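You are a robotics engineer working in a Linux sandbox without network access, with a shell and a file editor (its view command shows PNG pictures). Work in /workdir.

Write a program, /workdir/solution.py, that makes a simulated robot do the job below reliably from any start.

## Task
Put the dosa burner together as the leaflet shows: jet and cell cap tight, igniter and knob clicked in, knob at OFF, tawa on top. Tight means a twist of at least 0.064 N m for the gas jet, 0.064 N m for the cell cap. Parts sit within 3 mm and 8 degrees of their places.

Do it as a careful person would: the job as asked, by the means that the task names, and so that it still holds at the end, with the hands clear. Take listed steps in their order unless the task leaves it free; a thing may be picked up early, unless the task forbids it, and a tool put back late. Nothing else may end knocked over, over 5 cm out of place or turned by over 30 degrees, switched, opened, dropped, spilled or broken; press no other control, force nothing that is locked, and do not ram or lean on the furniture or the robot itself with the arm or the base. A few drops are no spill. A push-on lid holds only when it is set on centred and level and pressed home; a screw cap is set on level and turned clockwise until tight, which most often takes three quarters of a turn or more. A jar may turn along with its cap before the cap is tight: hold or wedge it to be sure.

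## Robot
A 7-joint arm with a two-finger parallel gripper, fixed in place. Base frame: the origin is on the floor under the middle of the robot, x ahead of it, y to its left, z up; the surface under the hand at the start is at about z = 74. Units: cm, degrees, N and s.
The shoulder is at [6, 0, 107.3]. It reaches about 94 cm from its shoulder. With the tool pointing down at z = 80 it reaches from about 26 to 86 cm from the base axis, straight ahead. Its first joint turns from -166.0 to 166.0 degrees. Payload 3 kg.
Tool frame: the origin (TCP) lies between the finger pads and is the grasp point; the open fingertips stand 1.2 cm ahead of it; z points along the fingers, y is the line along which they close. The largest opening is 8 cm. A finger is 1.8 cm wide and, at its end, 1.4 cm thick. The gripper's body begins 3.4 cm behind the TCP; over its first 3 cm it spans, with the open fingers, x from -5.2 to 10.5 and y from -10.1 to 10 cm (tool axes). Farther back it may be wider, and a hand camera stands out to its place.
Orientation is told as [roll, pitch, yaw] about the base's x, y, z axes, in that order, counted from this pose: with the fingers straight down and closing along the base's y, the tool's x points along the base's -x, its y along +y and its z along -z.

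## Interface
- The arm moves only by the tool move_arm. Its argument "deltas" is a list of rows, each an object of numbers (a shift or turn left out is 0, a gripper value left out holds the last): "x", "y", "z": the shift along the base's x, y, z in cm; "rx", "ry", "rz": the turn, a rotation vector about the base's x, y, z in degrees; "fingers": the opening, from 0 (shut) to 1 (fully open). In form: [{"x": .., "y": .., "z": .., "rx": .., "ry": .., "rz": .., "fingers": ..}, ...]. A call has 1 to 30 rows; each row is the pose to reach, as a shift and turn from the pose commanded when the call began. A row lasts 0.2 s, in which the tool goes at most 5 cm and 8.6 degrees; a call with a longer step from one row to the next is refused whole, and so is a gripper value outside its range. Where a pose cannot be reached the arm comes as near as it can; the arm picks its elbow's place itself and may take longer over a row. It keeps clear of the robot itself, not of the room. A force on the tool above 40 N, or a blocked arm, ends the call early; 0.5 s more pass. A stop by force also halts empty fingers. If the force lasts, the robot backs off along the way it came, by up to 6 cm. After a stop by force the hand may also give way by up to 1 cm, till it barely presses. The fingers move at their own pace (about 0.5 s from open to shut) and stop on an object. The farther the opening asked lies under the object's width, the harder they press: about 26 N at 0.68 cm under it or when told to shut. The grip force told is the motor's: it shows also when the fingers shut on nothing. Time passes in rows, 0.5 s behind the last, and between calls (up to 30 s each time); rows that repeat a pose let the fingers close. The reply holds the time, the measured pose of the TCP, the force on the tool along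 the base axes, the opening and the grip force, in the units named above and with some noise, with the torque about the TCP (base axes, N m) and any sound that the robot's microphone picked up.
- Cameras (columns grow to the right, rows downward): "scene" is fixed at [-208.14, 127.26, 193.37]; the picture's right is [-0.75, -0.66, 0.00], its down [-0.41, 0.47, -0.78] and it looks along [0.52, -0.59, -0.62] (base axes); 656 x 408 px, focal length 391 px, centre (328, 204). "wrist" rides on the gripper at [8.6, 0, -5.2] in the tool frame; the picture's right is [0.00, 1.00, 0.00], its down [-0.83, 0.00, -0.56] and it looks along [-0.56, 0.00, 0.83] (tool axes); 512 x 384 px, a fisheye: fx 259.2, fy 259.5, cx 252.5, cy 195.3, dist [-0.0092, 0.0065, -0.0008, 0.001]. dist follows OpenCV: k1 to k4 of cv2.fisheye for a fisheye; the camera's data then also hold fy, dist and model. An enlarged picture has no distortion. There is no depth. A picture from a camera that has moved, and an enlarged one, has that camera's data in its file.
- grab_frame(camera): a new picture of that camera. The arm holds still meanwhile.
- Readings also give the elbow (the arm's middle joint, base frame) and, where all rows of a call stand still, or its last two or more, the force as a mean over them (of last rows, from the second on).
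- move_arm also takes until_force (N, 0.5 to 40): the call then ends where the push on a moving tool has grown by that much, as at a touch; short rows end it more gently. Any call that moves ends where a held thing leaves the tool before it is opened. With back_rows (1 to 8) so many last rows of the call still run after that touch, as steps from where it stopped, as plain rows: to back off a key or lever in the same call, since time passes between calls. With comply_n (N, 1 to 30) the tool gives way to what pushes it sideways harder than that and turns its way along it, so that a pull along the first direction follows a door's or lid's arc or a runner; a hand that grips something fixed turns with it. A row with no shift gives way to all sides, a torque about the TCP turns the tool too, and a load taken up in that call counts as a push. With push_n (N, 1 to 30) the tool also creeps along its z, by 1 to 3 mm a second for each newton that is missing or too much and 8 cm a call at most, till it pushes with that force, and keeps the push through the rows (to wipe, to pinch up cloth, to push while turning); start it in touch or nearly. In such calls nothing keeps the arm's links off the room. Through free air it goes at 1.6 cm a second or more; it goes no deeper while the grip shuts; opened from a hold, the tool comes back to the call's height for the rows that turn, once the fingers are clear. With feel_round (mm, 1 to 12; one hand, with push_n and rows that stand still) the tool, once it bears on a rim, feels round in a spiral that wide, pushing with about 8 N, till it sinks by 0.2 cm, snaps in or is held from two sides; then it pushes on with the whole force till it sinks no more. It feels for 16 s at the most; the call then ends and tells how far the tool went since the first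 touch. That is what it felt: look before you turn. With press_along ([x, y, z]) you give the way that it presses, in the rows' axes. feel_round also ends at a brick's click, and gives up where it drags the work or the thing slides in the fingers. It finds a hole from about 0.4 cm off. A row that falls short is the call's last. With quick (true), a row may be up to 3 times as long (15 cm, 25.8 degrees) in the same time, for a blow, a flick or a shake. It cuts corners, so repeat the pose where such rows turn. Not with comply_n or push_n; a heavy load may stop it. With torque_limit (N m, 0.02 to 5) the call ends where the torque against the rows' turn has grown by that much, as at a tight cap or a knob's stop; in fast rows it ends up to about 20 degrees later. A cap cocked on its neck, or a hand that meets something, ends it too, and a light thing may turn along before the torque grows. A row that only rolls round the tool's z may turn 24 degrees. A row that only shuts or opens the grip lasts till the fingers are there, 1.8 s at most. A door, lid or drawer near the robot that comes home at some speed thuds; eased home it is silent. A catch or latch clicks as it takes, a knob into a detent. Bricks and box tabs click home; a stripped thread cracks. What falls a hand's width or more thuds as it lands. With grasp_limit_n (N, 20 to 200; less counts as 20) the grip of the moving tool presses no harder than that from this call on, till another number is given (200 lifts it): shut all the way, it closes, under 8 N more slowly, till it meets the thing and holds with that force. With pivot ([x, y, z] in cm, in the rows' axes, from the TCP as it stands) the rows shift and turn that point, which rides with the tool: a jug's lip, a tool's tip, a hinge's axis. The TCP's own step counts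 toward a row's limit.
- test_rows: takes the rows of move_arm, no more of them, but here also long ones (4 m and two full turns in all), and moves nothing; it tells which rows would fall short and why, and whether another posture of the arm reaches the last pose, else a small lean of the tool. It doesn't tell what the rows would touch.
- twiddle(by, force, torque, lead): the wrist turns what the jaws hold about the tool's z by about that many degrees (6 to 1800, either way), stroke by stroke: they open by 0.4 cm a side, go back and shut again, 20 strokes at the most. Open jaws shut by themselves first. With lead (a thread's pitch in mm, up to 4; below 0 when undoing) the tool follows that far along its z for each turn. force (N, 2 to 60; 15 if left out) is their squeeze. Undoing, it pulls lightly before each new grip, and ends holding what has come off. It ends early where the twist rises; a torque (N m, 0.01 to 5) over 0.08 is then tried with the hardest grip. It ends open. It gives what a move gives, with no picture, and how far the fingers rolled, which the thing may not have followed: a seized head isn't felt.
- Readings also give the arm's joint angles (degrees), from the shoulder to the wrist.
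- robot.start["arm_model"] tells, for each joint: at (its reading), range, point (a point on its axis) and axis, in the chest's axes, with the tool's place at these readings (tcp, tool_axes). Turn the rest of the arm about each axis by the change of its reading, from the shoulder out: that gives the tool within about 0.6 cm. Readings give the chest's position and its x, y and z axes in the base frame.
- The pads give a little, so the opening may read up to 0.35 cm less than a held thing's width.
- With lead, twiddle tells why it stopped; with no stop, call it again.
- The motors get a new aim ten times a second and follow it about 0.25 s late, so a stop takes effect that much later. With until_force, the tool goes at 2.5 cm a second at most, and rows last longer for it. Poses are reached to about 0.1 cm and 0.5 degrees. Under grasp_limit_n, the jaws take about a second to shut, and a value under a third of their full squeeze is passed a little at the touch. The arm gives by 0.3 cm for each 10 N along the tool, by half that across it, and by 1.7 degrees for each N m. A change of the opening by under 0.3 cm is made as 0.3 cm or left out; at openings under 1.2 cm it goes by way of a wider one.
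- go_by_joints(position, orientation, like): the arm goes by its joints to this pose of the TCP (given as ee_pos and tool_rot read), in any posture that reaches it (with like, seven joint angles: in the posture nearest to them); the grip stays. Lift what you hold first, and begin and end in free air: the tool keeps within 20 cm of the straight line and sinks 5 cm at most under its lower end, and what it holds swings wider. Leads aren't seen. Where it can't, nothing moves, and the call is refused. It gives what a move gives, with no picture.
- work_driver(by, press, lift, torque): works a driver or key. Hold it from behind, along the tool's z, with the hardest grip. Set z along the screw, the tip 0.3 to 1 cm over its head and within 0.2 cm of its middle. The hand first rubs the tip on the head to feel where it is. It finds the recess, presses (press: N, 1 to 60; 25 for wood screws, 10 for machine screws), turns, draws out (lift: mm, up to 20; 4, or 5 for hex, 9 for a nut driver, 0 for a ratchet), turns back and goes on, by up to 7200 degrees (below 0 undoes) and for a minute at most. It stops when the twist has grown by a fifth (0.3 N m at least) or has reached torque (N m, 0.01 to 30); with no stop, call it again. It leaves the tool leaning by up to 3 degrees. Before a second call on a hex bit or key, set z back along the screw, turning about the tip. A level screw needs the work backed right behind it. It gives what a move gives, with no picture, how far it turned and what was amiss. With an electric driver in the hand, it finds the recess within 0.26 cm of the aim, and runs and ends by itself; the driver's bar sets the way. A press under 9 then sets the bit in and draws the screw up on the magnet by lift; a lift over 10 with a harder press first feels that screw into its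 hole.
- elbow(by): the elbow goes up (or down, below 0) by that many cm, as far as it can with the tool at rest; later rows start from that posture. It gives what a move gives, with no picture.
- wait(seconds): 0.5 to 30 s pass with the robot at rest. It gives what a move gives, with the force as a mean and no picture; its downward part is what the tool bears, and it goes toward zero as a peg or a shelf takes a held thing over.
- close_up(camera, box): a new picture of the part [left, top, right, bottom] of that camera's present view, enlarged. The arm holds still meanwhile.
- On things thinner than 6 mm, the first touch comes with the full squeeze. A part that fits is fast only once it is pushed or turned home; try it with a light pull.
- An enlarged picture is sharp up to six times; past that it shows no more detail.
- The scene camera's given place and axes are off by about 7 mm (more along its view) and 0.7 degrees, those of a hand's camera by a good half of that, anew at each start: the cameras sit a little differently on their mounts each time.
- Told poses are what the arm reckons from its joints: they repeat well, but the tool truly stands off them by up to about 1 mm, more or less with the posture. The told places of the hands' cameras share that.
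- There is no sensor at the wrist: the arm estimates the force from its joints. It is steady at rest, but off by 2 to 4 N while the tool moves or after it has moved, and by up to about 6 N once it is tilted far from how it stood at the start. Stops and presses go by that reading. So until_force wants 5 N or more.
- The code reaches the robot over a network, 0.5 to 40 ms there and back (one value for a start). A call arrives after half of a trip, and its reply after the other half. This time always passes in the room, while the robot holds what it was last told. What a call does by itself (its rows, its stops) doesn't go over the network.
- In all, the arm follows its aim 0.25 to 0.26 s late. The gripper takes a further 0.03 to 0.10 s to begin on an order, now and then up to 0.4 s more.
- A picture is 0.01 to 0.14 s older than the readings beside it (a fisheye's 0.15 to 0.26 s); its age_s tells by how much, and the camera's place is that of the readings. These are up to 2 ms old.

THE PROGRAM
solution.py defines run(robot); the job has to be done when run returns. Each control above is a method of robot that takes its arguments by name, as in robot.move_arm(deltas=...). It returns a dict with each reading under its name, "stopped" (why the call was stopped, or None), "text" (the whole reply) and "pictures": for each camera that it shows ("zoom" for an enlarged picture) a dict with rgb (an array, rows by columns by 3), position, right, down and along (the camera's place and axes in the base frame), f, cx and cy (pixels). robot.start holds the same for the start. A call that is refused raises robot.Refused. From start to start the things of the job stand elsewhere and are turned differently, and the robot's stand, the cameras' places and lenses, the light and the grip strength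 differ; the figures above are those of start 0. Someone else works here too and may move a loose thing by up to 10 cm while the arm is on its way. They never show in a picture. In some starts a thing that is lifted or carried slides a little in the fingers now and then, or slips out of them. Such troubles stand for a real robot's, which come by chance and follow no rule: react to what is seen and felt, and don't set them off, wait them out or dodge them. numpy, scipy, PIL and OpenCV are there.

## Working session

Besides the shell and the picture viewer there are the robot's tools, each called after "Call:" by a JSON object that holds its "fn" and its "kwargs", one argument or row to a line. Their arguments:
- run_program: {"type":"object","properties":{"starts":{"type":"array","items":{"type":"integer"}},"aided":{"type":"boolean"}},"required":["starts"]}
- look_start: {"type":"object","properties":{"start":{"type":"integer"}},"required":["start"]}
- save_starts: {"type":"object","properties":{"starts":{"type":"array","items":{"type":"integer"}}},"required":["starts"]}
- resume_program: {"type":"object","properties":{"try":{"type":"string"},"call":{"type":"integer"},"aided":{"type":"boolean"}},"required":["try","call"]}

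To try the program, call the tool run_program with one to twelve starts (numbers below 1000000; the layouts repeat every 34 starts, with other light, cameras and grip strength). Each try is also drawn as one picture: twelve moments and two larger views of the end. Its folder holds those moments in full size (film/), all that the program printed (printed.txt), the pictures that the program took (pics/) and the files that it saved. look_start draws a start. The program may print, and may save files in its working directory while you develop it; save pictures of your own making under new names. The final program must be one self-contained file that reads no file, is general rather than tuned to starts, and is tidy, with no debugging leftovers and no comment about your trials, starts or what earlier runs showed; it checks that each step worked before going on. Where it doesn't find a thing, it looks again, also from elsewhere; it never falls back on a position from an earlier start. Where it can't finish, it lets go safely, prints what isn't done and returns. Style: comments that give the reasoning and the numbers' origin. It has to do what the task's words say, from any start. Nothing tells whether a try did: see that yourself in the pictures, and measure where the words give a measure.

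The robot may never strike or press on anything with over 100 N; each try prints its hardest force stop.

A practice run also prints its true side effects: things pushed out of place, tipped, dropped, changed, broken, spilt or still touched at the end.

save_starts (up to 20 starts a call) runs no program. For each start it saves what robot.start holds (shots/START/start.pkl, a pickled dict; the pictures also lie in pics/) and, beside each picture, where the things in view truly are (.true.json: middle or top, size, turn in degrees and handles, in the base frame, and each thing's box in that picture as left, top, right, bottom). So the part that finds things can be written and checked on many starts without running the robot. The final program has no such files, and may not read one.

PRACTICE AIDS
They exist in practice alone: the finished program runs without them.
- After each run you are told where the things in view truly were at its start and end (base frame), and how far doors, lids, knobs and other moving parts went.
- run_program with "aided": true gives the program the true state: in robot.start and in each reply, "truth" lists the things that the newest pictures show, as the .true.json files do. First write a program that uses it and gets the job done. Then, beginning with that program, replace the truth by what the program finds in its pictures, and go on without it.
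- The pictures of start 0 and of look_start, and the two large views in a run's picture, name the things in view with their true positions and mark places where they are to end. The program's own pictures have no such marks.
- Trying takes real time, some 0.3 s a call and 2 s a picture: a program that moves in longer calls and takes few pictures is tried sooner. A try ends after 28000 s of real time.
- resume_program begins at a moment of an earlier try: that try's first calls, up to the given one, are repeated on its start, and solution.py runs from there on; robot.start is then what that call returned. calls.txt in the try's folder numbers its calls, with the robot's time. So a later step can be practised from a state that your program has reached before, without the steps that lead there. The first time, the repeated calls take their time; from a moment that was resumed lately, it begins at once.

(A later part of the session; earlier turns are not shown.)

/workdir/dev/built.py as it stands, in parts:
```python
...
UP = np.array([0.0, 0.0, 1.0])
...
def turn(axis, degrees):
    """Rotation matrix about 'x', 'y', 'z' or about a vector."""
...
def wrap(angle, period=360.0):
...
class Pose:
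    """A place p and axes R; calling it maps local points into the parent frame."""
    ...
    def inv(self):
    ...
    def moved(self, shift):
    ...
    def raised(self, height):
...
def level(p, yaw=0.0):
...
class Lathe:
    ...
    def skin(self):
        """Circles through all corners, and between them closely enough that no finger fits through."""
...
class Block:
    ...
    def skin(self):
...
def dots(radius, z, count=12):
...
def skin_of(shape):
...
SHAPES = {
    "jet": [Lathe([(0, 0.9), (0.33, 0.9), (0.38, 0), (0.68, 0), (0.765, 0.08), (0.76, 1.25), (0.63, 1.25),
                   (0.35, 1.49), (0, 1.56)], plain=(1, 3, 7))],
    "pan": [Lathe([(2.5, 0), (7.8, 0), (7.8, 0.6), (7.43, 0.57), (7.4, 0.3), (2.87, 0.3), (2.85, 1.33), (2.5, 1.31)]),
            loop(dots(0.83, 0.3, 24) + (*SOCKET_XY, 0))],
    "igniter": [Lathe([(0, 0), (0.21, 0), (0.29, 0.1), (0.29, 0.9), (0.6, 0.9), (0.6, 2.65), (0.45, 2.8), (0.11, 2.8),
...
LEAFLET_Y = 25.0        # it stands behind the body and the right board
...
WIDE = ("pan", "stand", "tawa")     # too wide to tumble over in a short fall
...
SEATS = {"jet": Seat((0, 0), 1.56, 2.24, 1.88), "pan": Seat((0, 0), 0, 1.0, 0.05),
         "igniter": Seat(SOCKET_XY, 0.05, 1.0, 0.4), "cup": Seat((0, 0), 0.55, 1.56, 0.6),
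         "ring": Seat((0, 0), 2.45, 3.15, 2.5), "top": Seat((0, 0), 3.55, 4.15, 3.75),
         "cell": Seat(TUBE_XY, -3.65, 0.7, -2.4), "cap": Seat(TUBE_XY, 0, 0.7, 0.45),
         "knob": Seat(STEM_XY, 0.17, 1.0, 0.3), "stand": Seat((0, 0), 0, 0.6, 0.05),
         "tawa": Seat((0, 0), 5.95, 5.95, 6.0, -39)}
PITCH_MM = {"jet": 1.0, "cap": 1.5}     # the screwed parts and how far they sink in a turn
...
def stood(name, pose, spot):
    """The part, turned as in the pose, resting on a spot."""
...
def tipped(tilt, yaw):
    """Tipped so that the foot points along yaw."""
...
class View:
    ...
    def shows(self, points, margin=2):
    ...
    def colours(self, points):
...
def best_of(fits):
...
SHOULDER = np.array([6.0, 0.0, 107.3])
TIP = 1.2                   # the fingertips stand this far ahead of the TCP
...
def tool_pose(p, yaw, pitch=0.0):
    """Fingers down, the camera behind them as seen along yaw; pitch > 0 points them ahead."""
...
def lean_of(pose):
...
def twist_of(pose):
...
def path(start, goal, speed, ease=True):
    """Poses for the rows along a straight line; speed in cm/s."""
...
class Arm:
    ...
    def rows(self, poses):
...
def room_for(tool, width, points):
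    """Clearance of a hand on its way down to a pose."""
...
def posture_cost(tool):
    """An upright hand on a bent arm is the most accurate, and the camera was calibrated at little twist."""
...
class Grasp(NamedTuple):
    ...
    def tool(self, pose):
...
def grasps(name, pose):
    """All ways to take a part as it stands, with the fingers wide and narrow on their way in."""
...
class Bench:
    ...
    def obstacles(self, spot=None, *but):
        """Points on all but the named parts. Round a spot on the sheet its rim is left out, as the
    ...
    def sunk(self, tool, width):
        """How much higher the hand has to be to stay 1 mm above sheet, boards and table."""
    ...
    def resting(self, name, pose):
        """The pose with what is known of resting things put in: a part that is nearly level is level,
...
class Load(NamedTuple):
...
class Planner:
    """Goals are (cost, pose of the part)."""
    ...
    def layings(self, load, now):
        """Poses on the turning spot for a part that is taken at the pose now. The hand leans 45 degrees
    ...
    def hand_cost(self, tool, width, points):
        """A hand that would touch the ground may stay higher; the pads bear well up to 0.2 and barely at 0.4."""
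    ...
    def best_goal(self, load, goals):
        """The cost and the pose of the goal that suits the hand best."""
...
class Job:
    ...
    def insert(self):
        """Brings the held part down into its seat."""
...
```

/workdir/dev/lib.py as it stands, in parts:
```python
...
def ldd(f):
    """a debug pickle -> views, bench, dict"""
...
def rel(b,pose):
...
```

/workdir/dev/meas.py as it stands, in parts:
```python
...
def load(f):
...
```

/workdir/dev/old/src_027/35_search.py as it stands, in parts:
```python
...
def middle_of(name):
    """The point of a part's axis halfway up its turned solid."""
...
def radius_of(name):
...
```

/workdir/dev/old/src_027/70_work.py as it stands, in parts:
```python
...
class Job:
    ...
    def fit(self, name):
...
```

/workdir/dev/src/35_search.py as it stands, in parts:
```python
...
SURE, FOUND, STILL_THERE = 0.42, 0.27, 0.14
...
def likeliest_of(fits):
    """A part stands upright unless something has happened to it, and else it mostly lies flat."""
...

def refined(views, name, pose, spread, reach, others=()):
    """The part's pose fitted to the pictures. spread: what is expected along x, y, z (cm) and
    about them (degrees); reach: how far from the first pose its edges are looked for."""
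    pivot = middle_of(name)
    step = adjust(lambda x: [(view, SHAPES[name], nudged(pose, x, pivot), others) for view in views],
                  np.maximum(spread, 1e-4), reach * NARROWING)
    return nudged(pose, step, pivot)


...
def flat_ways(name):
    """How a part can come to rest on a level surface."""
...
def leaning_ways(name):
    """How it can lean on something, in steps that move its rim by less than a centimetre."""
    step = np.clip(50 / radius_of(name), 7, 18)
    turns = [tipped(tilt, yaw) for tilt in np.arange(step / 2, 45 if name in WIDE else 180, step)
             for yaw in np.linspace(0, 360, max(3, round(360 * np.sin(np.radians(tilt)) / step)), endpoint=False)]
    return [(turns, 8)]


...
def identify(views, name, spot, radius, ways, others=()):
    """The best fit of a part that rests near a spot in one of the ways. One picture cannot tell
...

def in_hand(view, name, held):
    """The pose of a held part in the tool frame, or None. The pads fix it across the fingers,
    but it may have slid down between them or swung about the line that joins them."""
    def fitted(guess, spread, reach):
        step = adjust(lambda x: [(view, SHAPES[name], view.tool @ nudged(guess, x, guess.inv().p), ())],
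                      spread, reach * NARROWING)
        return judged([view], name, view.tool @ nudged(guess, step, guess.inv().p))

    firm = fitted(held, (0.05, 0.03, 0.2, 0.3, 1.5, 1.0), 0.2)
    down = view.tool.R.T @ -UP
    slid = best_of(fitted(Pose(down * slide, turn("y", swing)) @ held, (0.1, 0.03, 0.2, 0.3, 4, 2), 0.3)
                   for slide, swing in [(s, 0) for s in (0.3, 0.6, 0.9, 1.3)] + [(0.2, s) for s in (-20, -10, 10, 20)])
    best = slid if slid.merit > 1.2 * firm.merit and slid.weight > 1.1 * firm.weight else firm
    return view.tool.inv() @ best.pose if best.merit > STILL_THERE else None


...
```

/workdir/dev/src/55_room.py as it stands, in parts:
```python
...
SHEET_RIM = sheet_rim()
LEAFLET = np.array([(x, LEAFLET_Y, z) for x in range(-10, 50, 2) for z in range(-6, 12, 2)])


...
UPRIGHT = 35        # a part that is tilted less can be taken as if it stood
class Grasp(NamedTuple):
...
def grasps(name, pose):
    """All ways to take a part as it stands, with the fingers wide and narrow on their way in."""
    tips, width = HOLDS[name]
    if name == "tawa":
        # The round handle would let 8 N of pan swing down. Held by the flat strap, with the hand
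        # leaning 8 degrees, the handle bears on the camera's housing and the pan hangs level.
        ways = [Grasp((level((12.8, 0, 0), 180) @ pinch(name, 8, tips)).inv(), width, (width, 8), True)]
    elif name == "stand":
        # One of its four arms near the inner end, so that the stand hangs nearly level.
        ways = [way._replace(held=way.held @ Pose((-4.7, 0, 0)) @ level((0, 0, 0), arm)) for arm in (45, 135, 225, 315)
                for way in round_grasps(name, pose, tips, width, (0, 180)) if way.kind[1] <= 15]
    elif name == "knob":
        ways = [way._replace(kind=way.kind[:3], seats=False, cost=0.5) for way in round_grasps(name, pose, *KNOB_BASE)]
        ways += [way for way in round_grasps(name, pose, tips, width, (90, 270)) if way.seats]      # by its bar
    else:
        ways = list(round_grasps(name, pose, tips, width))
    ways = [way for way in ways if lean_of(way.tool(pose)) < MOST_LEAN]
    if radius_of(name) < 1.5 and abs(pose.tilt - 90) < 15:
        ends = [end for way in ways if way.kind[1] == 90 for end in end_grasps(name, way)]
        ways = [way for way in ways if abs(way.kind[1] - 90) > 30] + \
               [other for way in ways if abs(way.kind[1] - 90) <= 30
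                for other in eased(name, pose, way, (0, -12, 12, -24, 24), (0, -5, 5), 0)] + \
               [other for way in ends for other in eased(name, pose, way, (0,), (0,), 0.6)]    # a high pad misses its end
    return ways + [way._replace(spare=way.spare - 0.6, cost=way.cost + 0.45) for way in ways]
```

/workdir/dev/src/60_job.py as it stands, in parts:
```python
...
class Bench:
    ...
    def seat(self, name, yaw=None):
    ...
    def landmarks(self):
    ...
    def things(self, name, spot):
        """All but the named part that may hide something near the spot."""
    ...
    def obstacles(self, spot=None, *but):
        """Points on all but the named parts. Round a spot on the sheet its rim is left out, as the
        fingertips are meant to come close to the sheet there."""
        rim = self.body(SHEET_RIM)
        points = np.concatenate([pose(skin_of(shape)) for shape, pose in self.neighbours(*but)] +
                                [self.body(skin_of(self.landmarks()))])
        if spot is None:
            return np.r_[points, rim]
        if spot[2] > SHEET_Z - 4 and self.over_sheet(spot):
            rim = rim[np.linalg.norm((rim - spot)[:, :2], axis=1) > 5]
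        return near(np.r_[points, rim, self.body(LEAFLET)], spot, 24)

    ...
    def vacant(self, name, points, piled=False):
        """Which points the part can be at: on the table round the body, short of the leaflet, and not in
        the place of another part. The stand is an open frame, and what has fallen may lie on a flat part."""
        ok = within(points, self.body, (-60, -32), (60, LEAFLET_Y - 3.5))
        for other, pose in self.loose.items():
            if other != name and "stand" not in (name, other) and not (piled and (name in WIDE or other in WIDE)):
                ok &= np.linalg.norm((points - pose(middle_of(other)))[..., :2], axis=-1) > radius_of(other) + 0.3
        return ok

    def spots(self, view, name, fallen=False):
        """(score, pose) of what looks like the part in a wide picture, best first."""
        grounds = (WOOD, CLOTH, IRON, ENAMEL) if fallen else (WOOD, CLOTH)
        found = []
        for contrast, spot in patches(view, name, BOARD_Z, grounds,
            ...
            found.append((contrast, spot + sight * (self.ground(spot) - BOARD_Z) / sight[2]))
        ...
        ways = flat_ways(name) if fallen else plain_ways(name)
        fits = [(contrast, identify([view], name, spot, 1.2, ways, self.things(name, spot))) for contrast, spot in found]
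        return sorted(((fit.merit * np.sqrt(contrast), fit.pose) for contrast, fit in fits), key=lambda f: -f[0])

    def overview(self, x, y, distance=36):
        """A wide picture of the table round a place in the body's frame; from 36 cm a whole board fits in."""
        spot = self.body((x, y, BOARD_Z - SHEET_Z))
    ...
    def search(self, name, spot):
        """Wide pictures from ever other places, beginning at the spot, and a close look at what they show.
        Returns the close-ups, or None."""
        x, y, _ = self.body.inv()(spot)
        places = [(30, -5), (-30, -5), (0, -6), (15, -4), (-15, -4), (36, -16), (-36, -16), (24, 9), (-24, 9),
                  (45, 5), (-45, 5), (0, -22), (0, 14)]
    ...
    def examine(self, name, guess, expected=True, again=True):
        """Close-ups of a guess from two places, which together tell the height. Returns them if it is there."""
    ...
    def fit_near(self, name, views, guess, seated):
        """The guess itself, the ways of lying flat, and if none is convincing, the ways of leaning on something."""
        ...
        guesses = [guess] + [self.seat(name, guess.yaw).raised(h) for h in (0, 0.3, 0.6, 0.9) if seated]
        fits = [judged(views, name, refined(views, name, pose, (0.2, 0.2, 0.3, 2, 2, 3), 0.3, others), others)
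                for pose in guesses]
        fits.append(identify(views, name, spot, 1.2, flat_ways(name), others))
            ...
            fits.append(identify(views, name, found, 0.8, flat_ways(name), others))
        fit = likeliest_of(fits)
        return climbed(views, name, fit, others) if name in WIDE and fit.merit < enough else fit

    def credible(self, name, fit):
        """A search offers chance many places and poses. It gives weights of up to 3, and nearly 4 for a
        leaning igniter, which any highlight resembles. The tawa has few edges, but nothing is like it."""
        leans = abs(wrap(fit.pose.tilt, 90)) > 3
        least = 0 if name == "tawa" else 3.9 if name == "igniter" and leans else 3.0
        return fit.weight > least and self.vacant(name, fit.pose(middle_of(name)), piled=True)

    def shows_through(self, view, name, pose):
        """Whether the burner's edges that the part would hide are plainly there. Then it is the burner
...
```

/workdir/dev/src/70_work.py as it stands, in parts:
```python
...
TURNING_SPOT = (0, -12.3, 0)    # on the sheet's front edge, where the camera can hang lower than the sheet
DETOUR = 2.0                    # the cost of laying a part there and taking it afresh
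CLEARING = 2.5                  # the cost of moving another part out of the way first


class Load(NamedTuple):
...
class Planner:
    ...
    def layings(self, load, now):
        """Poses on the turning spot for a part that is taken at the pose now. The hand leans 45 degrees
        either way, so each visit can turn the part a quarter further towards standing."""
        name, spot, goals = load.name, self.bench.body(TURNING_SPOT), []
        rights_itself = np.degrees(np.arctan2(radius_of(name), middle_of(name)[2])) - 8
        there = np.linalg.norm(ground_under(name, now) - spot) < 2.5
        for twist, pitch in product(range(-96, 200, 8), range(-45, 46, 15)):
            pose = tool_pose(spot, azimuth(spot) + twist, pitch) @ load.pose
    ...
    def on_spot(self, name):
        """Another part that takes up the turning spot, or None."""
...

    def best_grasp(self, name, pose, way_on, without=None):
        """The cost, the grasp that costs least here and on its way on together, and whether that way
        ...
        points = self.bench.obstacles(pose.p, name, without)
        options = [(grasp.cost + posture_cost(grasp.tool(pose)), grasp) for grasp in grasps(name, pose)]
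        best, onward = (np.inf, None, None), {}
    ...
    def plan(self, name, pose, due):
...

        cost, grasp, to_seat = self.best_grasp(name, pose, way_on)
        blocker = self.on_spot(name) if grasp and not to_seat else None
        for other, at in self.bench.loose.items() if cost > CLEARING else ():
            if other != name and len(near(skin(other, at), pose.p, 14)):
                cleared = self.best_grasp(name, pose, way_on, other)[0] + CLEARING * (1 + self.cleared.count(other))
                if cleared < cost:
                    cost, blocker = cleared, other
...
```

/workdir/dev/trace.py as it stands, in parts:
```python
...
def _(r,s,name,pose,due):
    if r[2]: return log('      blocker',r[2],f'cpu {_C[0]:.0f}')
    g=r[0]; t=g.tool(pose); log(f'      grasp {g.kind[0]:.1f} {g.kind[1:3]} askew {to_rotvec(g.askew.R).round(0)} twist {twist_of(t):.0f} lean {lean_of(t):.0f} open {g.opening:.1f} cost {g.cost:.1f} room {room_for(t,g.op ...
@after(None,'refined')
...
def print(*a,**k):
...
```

```bash
cd /workdir; python3 dev/t41.py 2>&1 | cut -c1-220 | tail -24
```

```text
top 89 true lowest by w [(0.2, 1.7, 117, np.float64(3.4), '043_120:795'), (0.36, 3.7, 1, np.float64(-6.2), '043_126:441'), (0.38, 3.9, 0, np.float64(-6.2), '039_98:361'), (0.4, 4.1, 0, np.float64(-6.2), '043_126:434'), (
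   lowest by m [(0.2, 1.7, 117, np.float64(3.4), '043_120:795'), (0.32, 4.2, 89, np.float64(2.0), '043_120:472'), (0.34, 4.7, 178, np.float64(-5.8), '043_120:385')]
   false 56 [(0.62, 6.4, 0, np.float64(-7.2), '043_131:533'), (0.62, 6.4, 0, np.float64(-7.2), '043_131:541'), (0.6, 6.2, 0, np.float64(-6.2), '043_131:507'), (0.37, 5.1, 178, np.float64(-5.8), '043_120:429'), (0.27, 2.8
   false flat [(0.62, 6.4, 0, np.float64(-7.2), '043_131:533'), (0.62, 6.4, 0, np.float64(-7.2), '043_131:541'), (0.6, 6.2, 0, np.float64(-6.2), '043_131:507'), (0.37, 5.1, 178, np.float64(-5.8), '043_120:429'), (0.27, 2
cell 90 true lowest by w [(0.34, 3.5, 89, np.float64(-5.6), '043_130:459'), (0.35, 3.6, 89, np.float64(0.6), '043_121:705'), (0.36, 3.7, 89, np.float64(0.6), '043_121:678'), (0.36, 3.7, 89, np.float64(0.6), '043_121:734'
   lowest by m [(0.34, 3.5, 89, np.float64(-5.6), '043_130:459'), (0.35, 3.6, 89, np.float64(0.6), '043_121:705'), (0.36, 3.7, 89, np.float64(-5.6), '043_130:452')]
   false 3 [(0.52, 5.5, 89, np.float64(-6.6), '043_125:469'), (0.53, 5.5, 89, np.float64(0.5), '043_128:700'), (0.51, 5.4, 89, np.float64(-6.6), '043_125:462')]
   false flat [(0.52, 5.5, 89, np.float64(-6.6), '043_125:469'), (0.53, 5.5, 89, np.float64(0.5), '043_128:700'), (0.51, 5.4, 89, np.float64(-6.6), '043_125:462')]
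cap 114 true lowest by w [(0.34, 3.6, 1, np.float64(-6.3), '036_91:375'), (0.34, 3.7, 1, np.float64(-0.1), '030_22:371'), (0.35, 3.8, 0, np.float64(-0.1), '037_82:308'), (0.36, 3.8, 1, np.float64(0.8), '037_82:349'), (0.
   lowest by m [(0.32, 4.1, 2, np.float64(0.0), '043_122:1215'), (0.32, 4.2, 1, np.float64(0.0), '043_122:1871'), (0.32, 4.2, 1, np.float64(0.1), '043_122:1051')]
   false 3 [(0.23, 2.5, 57, np.float64(-5.3), '043_129:500'), (0.1, 0.9, 133, np.float64(-2.8), '037_22:256'), (0.09, 0.8, 135, np.float64(-2.9), '030_22:333')]
   false flat []
knob 96 true lowest by w [(0.35, 3.6, 130, np.float64(-4.2), '043_122:2061'), (0.34, 3.7, 130, np.float64(-4.2), '043_122:2068'), (0.34, 3.7, 125, np.float64(-4.2), '043_122:2122'), (0.37, 3.8, 106, np.float64(-5.2), '04
   lowest by m [(0.32, 3.9, 108, np.float64(-5.1), '043_120:1231'), (0.32, 4.1, 87, np.float64(-5.3), '043_120:1241'), (0.33, 3.8, 88, np.float64(-5.2), '043_120:1201')]
   false 0 []
   false flat []
stand 81 true lowest by w [(0.22, 3.4, 18, np.float64(2.6), '042_104:1025'), (0.4, 7.6, 0, np.float64(-6.2), '039_179:542'), (0.41, 7.8, 0, np.float64(-6.2), '042_107:594'), (0.43, 8.1, 0, np.float64(-6.2), '040_100:520'
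   lowest by m [(0.22, 3.4, 18, np.float64(2.6), '042_104:1025'), (0.4, 7.6, 0, np.float64(-6.2), '039_179:542'), (0.41, 7.8, 0, np.float64(-6.2), '042_107:594')]
   false 51 [(0.2, 3.0, 18, np.float64(2.8), '042_104:732'), (0.19, 2.9, 18, np.float64(2.8), '042_104:1155'), (0.19, 2.8, 18, np.float64(2.8), '042_104:867'), (0.19, 2.8, 23, np.float64(3.4), '042_104:931'), (0.18, 2.6,
   false flat [(0.13, 1.5, 3, np.float64(0.4), '042_104:1199'), (0.12, 1.4, 4, np.float64(0.4), '042_104:769'), (0.13, 1.4, 3, np.float64(1.7), '042_104:911'), (0.13, 1.4, 4, np.float64(0.5), '042_104:1055'), (0.12, 1.3,
tawa 107 true lowest by w [(0.22, 1.6, 12, np.float64(4.2), '042_107:702'), (0.31, 2.6, 24, np.float64(-1.9), '033_57:541'), (0.31, 2.7, 1, np.float64(-6.2), '036_72:487'), (0.35, 2.9, 0, np.float64(-6.3), '039_100:651')
   lowest by m [(0.22, 1.6, 12, np.float64(4.2), '042_107:702'), (0.31, 2.6, 24, np.float64(-1.9), '033_57:541'), (0.31, 2.7, 1, np.float64(-6.2), '036_72:487')]
   false 13 [(0.16, 1.0, 4, np.float64(-6.1), '042_109:686'), (0.15, 0.9, 1, np.float64(1.5), '042_107:744'), (0.12, 0.8, 31, np.float64(-1.0), '033_57:534'), (0.11, 0.7, 18, np.float64(-4.6), '042_107:695'), (0.11, 0.6,
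   false flat [(0.16, 1.0, 4, np.float64(-6.1), '042_109:686'), (0.15, 0.9, 1, np.float64(1.5), '042_107:744'), (0.05, 0.3, 1, np.float64(-7.4), '042_107:751')]
```

```bash
cd /workdir; grep -v "spots\|widebody\|test_rows" runs/043_start120/trace.txt | sed -n '/DROP knob/,$p' | cut -c1-150 | head -44; echo; grep -v "spots\|widebody\|test_rows" runs/043_start122/trace.txt | sed -n '/DROP knob/,$p' | cut -c1-150 | head -24
```

```text
1154 DROP knob 13 21 [ 15.51 -12.8    5.64] tilt 0.0 yaw -1.2
      1155 move_arm {} [54.18, 24.21, 89.44] [0.1, -2.2, -0.8] thud 
1156 !!!! knob: the arm stopped on its way: the held thing left the tool (injected)
1157 LOST knob [  7.81 -12.4    5.66]
1169 exam knob [ 13.64 -12.3   -5.15] tilt 106.1 yaw 5.3 m 0.37 w 3.8 T [ 13.4 -12.5  -7.5] 29 14 twist 47 cpu 13 
1178 exam knob [ 13.65 -12.33  -5.07] tilt 110.0 yaw 5.6 m 0.37 w 3.9 T [ 13.4 -12.5  -7.5] 29 14 twist 46 cpu 13 
      grasp 3.5 (135, 180) askew [0. 0. 0.] twist -58 lean 25 open 4.9 cost 0.5 room 0.90 sunk 0.00 SPOT cpu 0
1189 look2 knob [ 0.01 -0.   -0.  ] m 0.00
1189 !!!! knob: it is no longer where it was
1201 exam knob [ 12.28 -12.55  -5.18] tilt 88.1 yaw -167.2 m 0.33 w 3.8 T [ 13.4 -12.5  -7.5] 29 14 twist 46 cpu 13 
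1201 !!!! knob: the hand cannot get at it
1211 exam knob [ 12.95 -12.35  -5.15] tilt 105.7 yaw -171.4 m 0.33 w 3.9 T [ 13.4 -12.5  -7.5] 29 14 twist 47 cpu 13 
1211 !!!! knob: the hand cannot get at it
1221 exam knob [ 12.94 -12.39  -5.12] tilt 107.2 yaw -171.4 m 0.33 w 4.0 T [ 13.4 -12.5  -7.5] 29 14 twist 46 cpu 13 
1221 !!!! knob: the hand cannot get at it
1231 exam knob [ 12.97 -12.51  -5.12] tilt 107.8 yaw -171.7 m 0.32 w 3.9 T [ 13.4 -12.5  -7.5] 29 14 twist 46 cpu 13 
1231 !!!! knob: the hand cannot get at it
1241 exam knob [ 12.41 -12.59  -5.28] tilt 86.7 yaw -167.3 m 0.32 w 4.1 T [ 13.4 -12.5  -7.5] 29 14 twist 47 cpu 13 
1241 !!!! knob: the hand cannot get at it
1251 exam knob [ 12.43 -12.59  -5.26] tilt 85.7 yaw -168.3 m 0.34 w 4.3 T [ 13.4 -12.5  -7.5] 29 14 twist 46 cpu 13 
1251 !!!! knob: the hand cannot get at it
1261 exam knob [ 12.41 -12.58  -5.28] tilt 85.6 yaw -168.1 m 0.34 w 4.3 T [ 13.4 -12.5  -7.5] 29 14 twist 47 cpu 12 
1261 !!!! knob: the hand cannot get at it
1271 exam knob [ 12.42 -12.57  -5.26] tilt 85.7 yaw -168.2 m 0.34 w 4.4 T [ 13.4 -12.5  -7.5] 29 14 twist 47 cpu 13 
1271 !!!! knob: the hand cannot get at it
1272 !!!! open ['top', 'knob']
real 2950.6018421649933 cpu 613.230944748

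2047 DROP knob 10 23 [ 25.97 -13.84   6.6 ] tilt 0.0 yaw -4.1
2049 !!!! knob: the arm stopped on its way: the held thing left the tool (injected)
2050 LOST knob [ 17.55 -13.21   6.61]
2061 exam knob [ 18.02 -15.66  -4.18] tilt 129.9 yaw -129.6 m 0.35 w 3.6 T [ 18.7 -14.9  -7.2] 128 -130 twist 4 cpu 13 
2068 exam knob [ 18.01 -15.7   -4.16] tilt 129.6 yaw -129.2 m 0.34 w 3.7 T [ 18.7 -14.9  -7.2] 128 -130 twist 3 cpu 14 
2068 !!!! knob: the hand cannot get at it
2077 exam knob [ 18.05 -15.66  -4.22] tilt 129.7 yaw -129.4 m 0.36 w 3.8 T [ 18.7 -14.9  -7.2] 128 -130 twist 3 cpu 13 
2077 !!!! knob: the hand cannot get at it
2086 exam knob [ 18.02 -15.69  -4.22] tilt 125.3 yaw -127.8 m 0.35 w 3.8 T [ 18.7 -14.9  -7.2] 128 -130 twist 3 cpu 14 
2086 !!!! knob: the hand cannot get at it
2095 exam knob [ 18.04 -15.71  -4.22] tilt 125.2 yaw -127.9 m 0.35 w 3.8 T [ 18.7 -14.9  -7.2] 128 -130 twist 3 cpu 13 
2095 !!!! knob: the hand cannot get at it
2104 exam knob [ 18.03 -15.71  -4.2 ] tilt 125.5 yaw -127.6 m 0.35 w 3.9 T [ 18.7 -14.9  -7.2] 128 -130 twist 3 cpu 12 
2104 !!!! knob: the hand cannot get at it
2113 exam knob [ 18.02 -15.72  -4.19] tilt 125.0 yaw -128.5 m 0.35 w 3.8 T [ 18.7 -14.9  -7.2] 128 -130 twist 3 cpu 12 
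2113 !!!! knob: the hand cannot get at it
2122 exam knob [ 18.02 -15.72  -4.21] tilt 125.4 yaw -127.8 m 0.34 w 3.7 T [ 18.7 -14.9  -7.2] 128 -130 twist 3 cpu 14 
2122 !!!! knob: the hand cannot get at it
2131 exam knob [ 18.02 -15.68  -4.16] tilt 129.7 yaw -129.7 m 0.37 w 3.9 T [ 18.7 -14.9  -7.2] 128 -130 twist 3 cpu 14 
2131 !!!! knob: the hand cannot get at it
2140 exam knob [ 18.01 -15.71  -4.18] tilt 125.1 yaw -129.3 m 0.35 w 3.9 T [ 18.7 -14.9  -7.2] 128 -130 twist 3 cpu 14 
2140 !!!! knob: the hand cannot get at it
2141 !!!! open ['cap', 'knob']
real 6558.958807229996 cpu 373.268788609
```

```bash
cd /workdir; python3 dev/mont.py dev/m.png 4 330 0 runs/043_start120/d1178_exam_knob.jpg runs/043_start120/d1251_exam_knob.jpg runs/043_start122/d2068_exam_knob.jpg $(ls runs/043_start122/d205*over*.jpg); cd dev; cat > t54.py <<'EOF'
from lib import *
import sys,collections
for f in sys.argv[1:]:
    vs,b,d=ldd('../runs/'+f); name=d['name']; P=b.resting(name,d['pose']); pl=Planner(b)
    print(f,rel(b,P),'r',np.linalg.norm((P.p-SHOULDER)[:2]).round(1),{k:b.body.inv()(v.p).round(0) for k,v in b.loose.items()},[(b.body.inv()(p.p).round(1),h) for p,h in b.boards])
    pts=b.obstacles(P.p,name); rows=[]
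    for g in grasps(name,P):
        t=g.tool(P); rows.append((round(g.cost+posture_cost(t)+pl.hand_cost(t,g.opening,pts),1),round(b.sunk(t,g.opening),2),round(room_for(t.raised(b.sunk(t,g.opening)),g.opening,pts),2),g.kind,round(lean_of(t)),round(twist_of(t)),g))
    rows.sort(key=lambda r:(r[0],r[1]+max(0,.3-r[2])))
    for r in rows[:6]:
        g=r[-1]; L=Load(name,g.held,g.width); print('  ',r[:-1],pl.best_goal(L,pl.layings(L,P))[0])
EOF
python3 t54.py 043_start122/d2068_exam_knob.pkl 043_start126/d247_exam_igniter.pkl
```

```text
043_start122/d2068_exam_knob.pkl [ 18.01 -15.7   -4.16] tilt 129.6 yaw -129.2 r 51.4 {'tawa': array([30.,  7., -6.]), 'stand': array([-34.,   9.,  -6.]), 'cap': array([  0., -12.,  -0.]), 'knob': array([ 18., -16.,  -4.])} [(array([29.3,  0.1, -6.2]), (12.5, 19.5)), (array([-29.3,  -0.2,  -6.2]), (14.3, 18.4))]
   (inf, 0.45, 0.12, (3.55, 135, 0), 5, -9) 6.346747552438486
   (inf, 0.45, 0.12, (3.55, 135, 180), 5, 171) 6.801741486164956
   (inf, 0.45, 0.12, (3.55, 135, 0), 5, -9) 6.346747552438486
   (inf, 0.45, 0.12, (3.55, 135, 180), 5, 171) 6.801741486164956
   (inf, 0.33, -0.66, (3.55, 105, 0), 25, -9) 5.684342960315584
   (inf, 0.33, -0.66, (3.55, 105, 180), 25, 171) 5.683980406251775
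043_start126/d247_exam_igniter.pkl [-12.53   0.62  -6.87] tilt 74.7 yaw 15.3 r 66.0 {'ring': array([-23.,  -8.,  -6.]), 'knob': array([ 40., -16.,  -6.]), 'top': array([-23., -20.,  -6.]), 'cup': array([ 23., -11.,  -6.]), 'cap': array([ 23., -17.,  -6.]), 'cell': array([40., -9., -6.]), 'stand': array([-35.,   7.,  -6.]), 'tawa': array([29.,  4., -6.]), 'igniter': array([-13.,   1.,  -7.])} [(array([30. , -3. , -6.2]), (12.5, 19.5)), (array([-29.6,  -2. ,  -6.2]), (14.3, 18.4))]
   (inf, 1.33, 1.08, (1.08, 30, 0, 0), 45, 91) 10.666672396503705
   (inf, 1.33, 1.08, (1.08, 30, 0, 0), 45, 91) 10.666672396503705
   (inf, 1.43, 0.05, (1.08, 45, 0, 0), 30, 91) 6.583570823880576
   (inf, 1.43, 0.05, (1.08, 45, 180, 0), 30, -89) 6.13790767773832
   (inf, 1.43, 0.05, (1.08, 45, 0, 0), 30, 91) 6.583570823880576
   (inf, 1.43, 0.05, (1.08, 45, 180, 0), 30, -89) 6.13790767773832
```

View /workdir/dev/m.png

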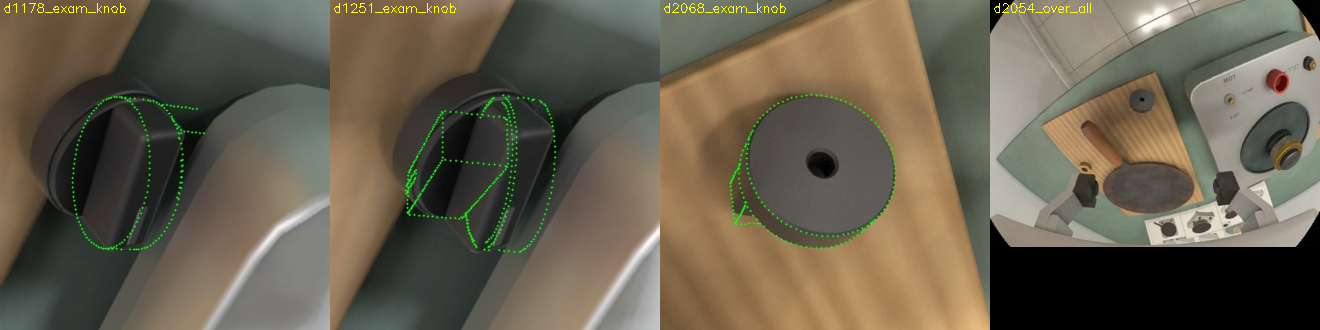

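```bash
cd /workdir && python3 - <<'EOF'
import sys; sys.path.insert(0,'dev'); from ed import *
sub('35_search.py','''    turns = [tipped(tilt, yaw) for tilt in np.arange(step / 2, 45 if name in WIDE else 180, step)
             for yaw in np.linspace(0, 360, max(3, round(360 * np.sin(np.radians(tilt)) / step)), endpoint=False)]
    return [(turns, 8)]
''','''    turns = [tipped(tilt, yaw) for tilt in np.arange(step / 2, 180, step)
             for yaw in np.linspace(0, 360, max(3, round(360 * np.sin(np.radians(tilt)) / step)), endpoint=False)]
    ways = [([pose for pose in turns if pose.tilt < 45], 8), ([pose for pose in turns if pose.tilt >= 45], 8)]
    return ways[:1 if name in WIDE else 2]
''')
sub('35_search.py','''def in_hand(''','''def right_way_up(views, name, fit, others):
    """A screwed part has much the same outline on its head. But then its bore shows, darker than
    the rim by 0.6 in log brightness, where the closed end gives 0.15 at most."""
    bore = SHAPES[name][0].outline[2, 0]
    upright, on_head = sorted((fit.pose, fit.pose @ Pose(2 * middle_of(name), turn("x", 180))), key=lambda p: p.tilt)
    inner, rim = (np.median([view.colours(on_head(dots(r, 0, 16)))[:, 2] for view in views])
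                  for r in (0.7 * bore, bore + 0.2))
    pose = on_head if rim - inner > 0.35 else upright
    return fit if pose is fit.pose else fit._replace(pose=refined(views, name, pose, NEARLY, 0.3, others))


def in_hand(''')
sub('35_search.py','''def refined(''','''NEARLY = (0.2, 0.2, 0.3, 2, 2, 3)       # the spread of a pose that has been fitted before


def refined(''')
sub('60_job.py','pose, (0.2, 0.2, 0.3, 2, 2, 3), 0.3, others), others)\n                for pose in guesses]','pose, NEARLY, 0.3, others), others) for pose in guesses]')
sub('60_job.py','''        fit = likeliest_of(fits)
        return climbed''','''        fit = likeliest_of(fits)
        if name in PITCH_MM and abs(wrap(fit.pose.tilt, 180)) < UPRIGHT and not seated:
            return right_way_up(views, name, fit, others)
        return climbed''')
sub('55_room.py','''LEAFLET = np.array([(x, LEAFLET_Y, z) for x in range(-10, 50, 2) for z in range(-6, 12, 2)])
''','''# The leaflet, and the table's two ends, where a wall may stand; the boards end 20 cm short of them.
BOUNDS = np.array([(x, LEAFLET_Y, z) for x in range(-10, 50, 2) for z in range(-6, 12, 2)] +
                  [(x, y, z) for x in (-64, 64) for y in range(-40, 25, 2) for z in range(-6, 40, 4)])
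''')
sub('60_job.py','self.body(LEAFLET)], spot, 24)','self.body(BOUNDS)], spot, 24)')
sub('60_job.py','(-60, -32), (60, LEAFLET_Y - 3.5)','(-54, -28), (54, LEAFLET_Y - 3.5)')
sub('55_room.py','radius_of(name) < 1.5 and abs(pose.tilt - 90) < 15','radius_of(name) < 1.5 and abs(pose.tilt - 90) < 20')
sub('60_job.py','''        fits = [(contrast, identify([view], name, spot, 1.2, ways, self.things(name, spot))) for contrast, spot in found]
''','''        fits = [(contrast, identify([view], name, spot, 1.2, ways, self.things(name, spot)))
                for contrast, spot in found]
        if fallen and name not in WIDE:
            fits += [(0.3, fit) for fit in self.on_burner(view, name)]
''')
sub('60_job.py','''    def overview(''','''    def on_burner(self, view, name):
        """Fits on top of the burner and round it, by edges alone, as a dark part makes no patch on the dark pan."""
        spots = self.body(np.r_[[UP * skin_of(self.landmarks())[:, 2].max()], dots(5.2, 0.3, 8)])
        fits = [identify([view], name, spot, 2.5, flat_ways(name), self.things(name, spot))
                for spot in spots[view.shows(spots)]]
        return [fit for fit in fits if fit.merit > FOUND and not self.shows_through(view, name, fit.pose)]

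    def overview(''')
EOF
cd dev; cat > t55.py <<'EOF'
from lib import *
import sys,time
for f in ['043_start120/d1178_exam_knob.pkl','043_start120/d1251_exam_knob.pkl','043_start122/d2068_exam_knob.pkl','043_start122/d686_exam_cap.pkl']:
    vs,b,d=ldd('../runs/'+f); t=time.time(); fit=b.fit_near(d['name'],vs,d['pose'],False); print(f,rel(b,fit.pose),fit[:2],time.time()-t)
for f in sorted(glob.glob('../runs/043_start120/d[567]??_over_all.pkl'))[:9]:
    vs,b,d=ldd(f); t=time.time(); b.loose.pop('top',None)
    print(f[-20:],[(round(x.merit,2),round(x.weight,1),rel(b,x.pose)) for x in b.on_burner(vs[0],'top')],round(time.time()-t,1))
    for n in ('cap','knob','cell'): print('     ',n,[(round(x.merit,2),round(x.weight,1),rel(b,x.pose)) for x in b.on_burner(vs[0],n)])
EOF
python3 t55.py | grep -v '\[\]$' | cut -c1-260
```

```text
043_start120/d1178_exam_knob.pkl [ 14.03 -12.5   -6.44] tilt 31.2 yaw 13.0 (0.3619094092502686, 5.611690931089614) 22.0976300239563
043_start120/d1251_exam_knob.pkl [ 14.01 -12.5   -6.43] tilt 29.5 yaw 13.8 (0.36645950831986174, 5.623274327404324) 19.342370986938477
043_start122/d2068_exam_knob.pkl [ 17.99 -15.73  -4.16] tilt 125.1 yaw -129.6 (0.3306953755663322, 3.615092080151152) 22.454707622528076
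043_start122/d686_exam_cap.pkl [ -0.48 -12.48   1.77] tilt 179.0 yaw 164.2 (0.3264073515678997, 4.2970260157863684) 8.63415002822876
20/d539_over_all.pkl [(0.28, 2.7, '[-0.65 -1.79  4.  ] tilt 0.0 yaw 43.1'), (0.42, 1.5, '[1.92 1.83 0.3 ] tilt 0.0 yaw 43.1'), (0.32, 1.8, '[0.29 4.86 1.87] tilt 180.0 yaw -136.9')] 4.4
      cap [(0.34, 1.8, '[2.63 3.91 0.29] tilt 0.0 yaw 43.1'), (0.32, 1.4, '[0.8  4.55 0.28] tilt 0.0 yaw 43.1')]
      knob [(0.35, 3.7, '[-1.01 -3.1   6.  ] tilt 90.0 yaw -104.5')]
20/d557_over_all.pkl [(0.6, 4.4, '[-0.66 -1.94  4.08] tilt 0.0 yaw 43.2'), (0.42, 1.3, '[1.69 2.38 0.32] tilt 0.0 yaw 43.1'), (0.34, 1.5, '[0.1  4.91 1.88] tilt 180.0 yaw -136.9')] 3.6
      cap [(0.38, 1.8, '[3.35 0.83 1.72] tilt 90.0 yaw -16.5'), (0.46, 1.7, '[1.37 1.87 1.71] tilt 90.0 yaw -137.3'), (0.31, 1.2, '[1.8  4.23 0.29] tilt 0.0 yaw 43.1'), (0.32, 1.2, '[-1.16  2.74  1.74] tilt 90.0 yaw -77.7')]
      knob [(0.36, 2.8, '[-0.73 -2.64  6.62] tilt 180.0 yaw 69.3')]
20/d575_over_all.pkl [(0.49, 1.4, '[1.97 0.64 0.28] tilt 0.0 yaw 43.1'), (0.43, 2.7, '[ 2.66 -4.39  2.4 ] tilt 90.0 yaw -31.4'), (0.46, 2.7, '[ 3.07 -3.77  2.38] tilt 90.0 yaw -19.0')] 3.9
      cap [(0.47, 1.3, '[2.55 0.92 0.3 ] tilt 0.0 yaw 43.1'), (0.47, 1.4, '[2.74 0.76 0.29] tilt 0.0 yaw 43.1'), (0.37, 1.7, '[-0.99 -0.2   1.71] tilt 90.0 yaw -29.0'), (0.47, 1.4, '[ 3.18 -0.34  0.27] tilt 0.0 yaw 43.1')]
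      knob [(0.38, 1.4, '[ 2.51 -0.73  2.05] tilt 90.0 yaw -64.1'), (0.28, 1.5, '[ 0.68 -2.06  2.07] tilt 90.0 yaw -3.6')]
      cell [(0.29, 1.4, '[0.46 2.14 0.3 ] tilt 0.0 yaw 43.1')]
20/d592_over_all.pkl [(0.5, 3.6, '[-0.5  -1.89  4.12] tilt 0.0 yaw 43.1'), (0.42, 1.1, '[-1.65  3.29  0.29] tilt 0.0 yaw 43.1'), (0.39, 2.1, '[-3.8   1.93  2.38] tilt 90.0 yaw 144.9'), (0.52, 2.0, '[-2.68  1.42  0.31] tilt 0.0 yaw 43.1')] 3.7
      cap [(0.42, 1.4, '[0.69 3.14 0.29] tilt 0.0 yaw 43.2'), (0.4, 1.7, '[-0.83  4.64  0.25] tilt 0.0 yaw 43.2'), (0.38, 1.5, '[-0.89  4.46  0.31] tilt 0.0 yaw 43.1'), (0.34, 1.2, '[-2.36  1.29  1.72] tilt 90.0 yaw 87.6')]
      knob [(0.3, 2.8, '[-0.95 -1.97  5.96] tilt 90.0 yaw 147.9'), (0.42, 1.9, '[0.33 3.36 0.28] tilt 0.0 yaw 13.5'), (0.34, 2.3, '[-3.02  1.46  2.04] tilt 90.0 yaw -3.7')]
20/d609_over_all.pkl [(0.62, 4.4, '[-0.63 -1.91  4.09] tilt 0.0 yaw 43.2'), (0.43, 1.4, '[3.   1.82 0.34] tilt 0.0 yaw 43.1')] 3.0
      cap [(0.27, 1.1, '[4.11 2.4  0.25] tilt 0.0 yaw 43.1'), (0.39, 1.4, '[3.54 3.08 0.26] tilt 0.0 yaw 43.1'), (0.42, 1.6, '[1.08 4.57 0.25] tilt 0.0 yaw 43.1')]
      knob [(0.34, 2.6, '[-1.1  -2.51  6.63] tilt 180.0 yaw -85.8'), (0.32, 1.5, '[2.21 0.73 2.11] tilt 90.0 yaw -149.2'), (0.29, 1.4, '[2.61 1.33 2.06] tilt 90.0 yaw 178.8'), (0.3, 1.3, '[1.01 4.28 0.32] tilt 0.0 yaw -69.7')]
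20/d627_over_all.pkl [(0.61, 4.0, '[-0.63 -1.94  4.13] tilt 0.0 yaw 43.1'), (0.43, 1.3, '[2.   4.7  1.86] tilt 180.0 yaw -136.9')] 2.2
      cap [(0.34, 0.9, '[1.23 0.77 1.73] tilt 90.0 yaw 150.1'), (0.42, 1.3, '[1.77 3.92 1.71] tilt 90.0 yaw 118.8')]
      knob [(0.31, 2.4, '[-0.19 -0.86  4.14] tilt 0.0 yaw 37.2'), (0.27, 1.1, '[1.47 0.98 2.06] tilt 90.0 yaw 102.8'), (0.44, 1.8, '[-1.09  0.1   0.37] tilt 0.0 yaw -52.9')]
      cell [(0.41, 1.2, '[-0.83  5.17  0.98] tilt 90.0 yaw 163.9')]
20/d644_over_all.pkl [(0.41, 2.4, '[-1.16 -1.67  4.18] tilt 0.0 yaw 43.1'), (0.45, 1.7, '[-3.8  -1.19  2.41] tilt 90.0 yaw 177.5')] 2.3
      cap [(0.35, 1.3, '[2.44 0.25 1.72] tilt 90.0 yaw 12.5'), (0.46, 1.5, '[-1.94  1.14  1.7 ] tilt 90.0 yaw -32.0')]
20/d661_over_all.pkl [(0.61, 4.4, '[-0.7  -1.83  4.13] tilt 0.0 yaw 43.1'), (0.42, 2.3, '[ 4.79 -0.72  1.85] tilt 180.0 yaw -136.9'), (0.34, 2.2, '[ 1.38 -6.45  2.39] tilt 90.0 yaw -45.8')] 3.1
      cap [(0.36, 1.4, '[4.11 2.29 0.26] tilt 0.0 yaw 43.1')]
      knob [(0.28, 2.4, '[-0.83 -1.65  5.93] tilt 90.0 yaw 65.0'), (0.28, 1.4, '[ 2.7  -1.61  0.31] tilt 0.0 yaw -114.2')]
20/d682_over_all.pkl [(0.6, 3.9, '[-0.51 -1.92  4.15] tilt 0.0 yaw 43.1'), (0.39, 1.0, '[-2.17  4.14  0.28] tilt 0.0 yaw 43.1'), (0.34, 1.3, '[-4.85  1.38  2.39] tilt 90.0 yaw 133.4'), (0.59, 2.5, '[-6.79  1.25  0.33] tilt 0.0 yaw 43.1'), (0.3, 1.5, '[-3.48 -0
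      cap [(0.42, 1.3, '[-1.18  4.25  0.27] tilt 0.0 yaw 43.1')]
      knob [(0.32, 2.4, '[-0.62 -1.6   4.13] tilt 0.0 yaw -63.8'), (0.33, 1.9, '[-6.01  0.52  2.13] tilt 90.0 yaw 146.8')]
      cell [(0.27, 1.2, '[-4.91  1.46  0.3 ] tilt 0.0 yaw 43.1')]
```

```bash
cd /workdir && python3 - <<'EOF'
import sys; sys.path.insert(0,'dev'); from ed import *
sub('60_job.py','''        """Fits on top of the burner and round it, by edges alone, as a dark part makes no patch on the dark pan."""''','''        """The best fit on or round the burner, if any. It goes by edges, as a dark part makes no patch on the pan."""''')
sub('60_job.py','''        return [fit for fit in fits if fit.merit > FOUND and not self.shows_through(view, name, fit.pose)]
''','''        fits = [fit for fit in fits if fit.weight > 2.4 and not self.shows_through(view, name, fit.pose)]
        return fits and [best_of(fits)]
''')
sub('60_job.py','''        Returns the close-ups, or None."""
        x, y, _ = self.body.inv()(spot)
''','''        What was lost right over its seat has most likely fallen in. Returns the close-ups, or None."""
        x, y, _ = self.body.inv()(spot)
        if name in self.lost and np.linalg.norm(np.subtract((x, y), SEATS[name].xy)) < 3:
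            views = self.examine(name, self.seat(name), expected=False)
            if views:
                return views
''')
sub('60_job.py','''        leaning igniter, which any highlight resembles. The tawa has few edges, but nothing is like it."""
        leans = abs(wrap(fit.pose.tilt, 90)) > 3
        least = 0 if name == "tawa" else 3.9 if name == "igniter" and leans else 3.0
''','''        leaning igniter, which any highlight resembles. The tawa and a cell in its tube show few
        edges, but nothing is like them."""
        leans = abs(wrap(fit.pose.tilt, 90)) > 3
        least = {"tawa": 0, "cell": 2.5, "igniter": 3.9 if leans else 3.0}.get(name, 3.0)
''')
open('dev/src/55_room.py','a').write('''

def rough_grasps(name, pose):
    """For a part at which no proper grasp gets: across its outline from any side, as deep as there is room."""
    points = skin(name, pose)
    middle, half = (points.max(0) + points.min(0)) / 2, np.ptp(points[:, 2]) / 2
    for yaw, pitch, depth in product(range(0, 360, 15), (0, -15, 15, -30, 30), (0.8, 0.5, 0.2)):
        tool = tool_pose(middle, yaw, pitch) @ Pose((0, 0, depth * half - TIP))
        x, y, z = tool.inv()(points).T
        between = y[(np.abs(x) < 1) & (z < TIP)]
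        held = (tool.inv() @ pose).moved((0, -(between.min() + between.max()) / 2, 0))
        width = float(np.ptp(between))
        yield Grasp(held, width, (pitch,), False, width - depth)
''')
sub('70_work.py','''        """Poses on the turning spot for a part that is taken at the pose now. The hand leans 45 degrees
        either way, so each visit can turn the part a quarter further towards standing."""
        name, spot, goals = load.name, self.bench.body(TURNING_SPOT), []
''','''        """Poses on the turning spot for a part that is taken at the pose now. The hand leans 45 degrees
        either way, so each visit can turn the part a quarter further towards standing. Failing all
        that, it is laid there as it was."""
        name, spot = load.name, self.bench.body(TURNING_SPOT)
        goals = [(30, stood(name, level((0, 0, 0), yaw) @ now, spot)) for yaw in range(0, 360, 15)]
''')
sub('70_work.py','def best_grasp(self, name, pose, way_on, without=None):','def best_grasp(self, name, pose, way_on, without=None, choice=grasps):')
sub('70_work.py','for grasp in grasps(name, pose)]','for grasp in choice(name, pose)]')
sub('70_work.py','''        cost, grasp, to_seat = self.best_grasp(name, pose, way_on)
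        blocker = self.on_spot(name) if grasp and not to_seat else None
''','''        cost, grasp, to_seat = self.best_grasp(name, pose, way_on)
        if cost > HOPELESS and name not in WIDE:
            rough = self.best_grasp(name, pose, lambda *_: (0, False), choice=rough_grasps)[1]
            cost, grasp, to_seat = (HOPELESS, rough, False) if rough else (cost, grasp, to_seat)
        blocker = self.on_spot(name) if grasp and not to_seat else None
''')
sub('70_work.py','''another part out of the way first
''','''another part out of the way first
HOPELESS = 16.0                 # from this cost on, any grasp will do that gets a part to the turning spot
''')
EOF
cat dev/t28.py; sed -i "s/cost {g.cost:.1f}/cost {g.cost:.1f}/" dev/trace.py; sed -i 's/{g.kind\[0\]:.1f} {g.kind\[1:3\]}/{g.width:.1f} {g.kind[1:3] or "ROUGH"}/' dev/trace.py
```

```text
import sys,glob,time; sys.path.insert(0,'dev'); from lib import *
from t25 import explain
for s in sys.argv[1:]:
    f=sorted(glob.glob(f'runs/{s}/d*_exam_igniter.pkl'))[0]
    vs,b,d=ldd(f); pose=b.resting('igniter',d['pose'])
    print(s,rel(b,pose),'stand',rel(b,b.loose['stand']),'holder',b.body.inv()(b.holders['igniter'].p) if 'igniter' in b.holders else None,'dist',np.hypot(*pose.p[:2]))
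    P=Planner(b)
    for it in range(3):
        t=time.time()
        try: g,ts,bl=P.plan('igniter',pose,True)
        except Trouble as e: print('   ',e); break
        if g:
            tl=g.tool(pose); print(f'   grasp {g.kind[:3]} cost {g.cost:.2f} askew {to_rotvec(g.askew.R).round(0)} twist {twist_of(tl):.0f} lean {lean_of(tl):.0f} stretch {stretch(tl):.1f} open {g.opening:.1f} room {room_for(tl,g.opening,b.obstacles(pose.p,"igniter")):.2f} sunk {b.sunk(tl,g.opening):.2f}',ts,bl,f'{time.time()-t:.1f}s')
        else: print('   no grasp',bl,f'{time.time()-t:.1f}s')
        if not bl: break
        t=time.time(); P.cleared.append(bl); bp=b.resting(bl,b.loose[bl]); goals=P.parkings(bl,bp,pose.p)
        c,g2,_=P.best_grasp(bl,bp,lambda load,_:(P.best_goal(load,goals)[0]+4,False))
        if not g2: print('   cannot move',len(goals)); break
        c2,goal=P.best_goal(Load(bl,g2.held,g2.width),goals); print('   move',bl,rel(b,bp),'->',rel(b,goal),round(c,2),round(c2,2),f'{time.time()-t:.1f}s'); b.loose[bl]=goal
```

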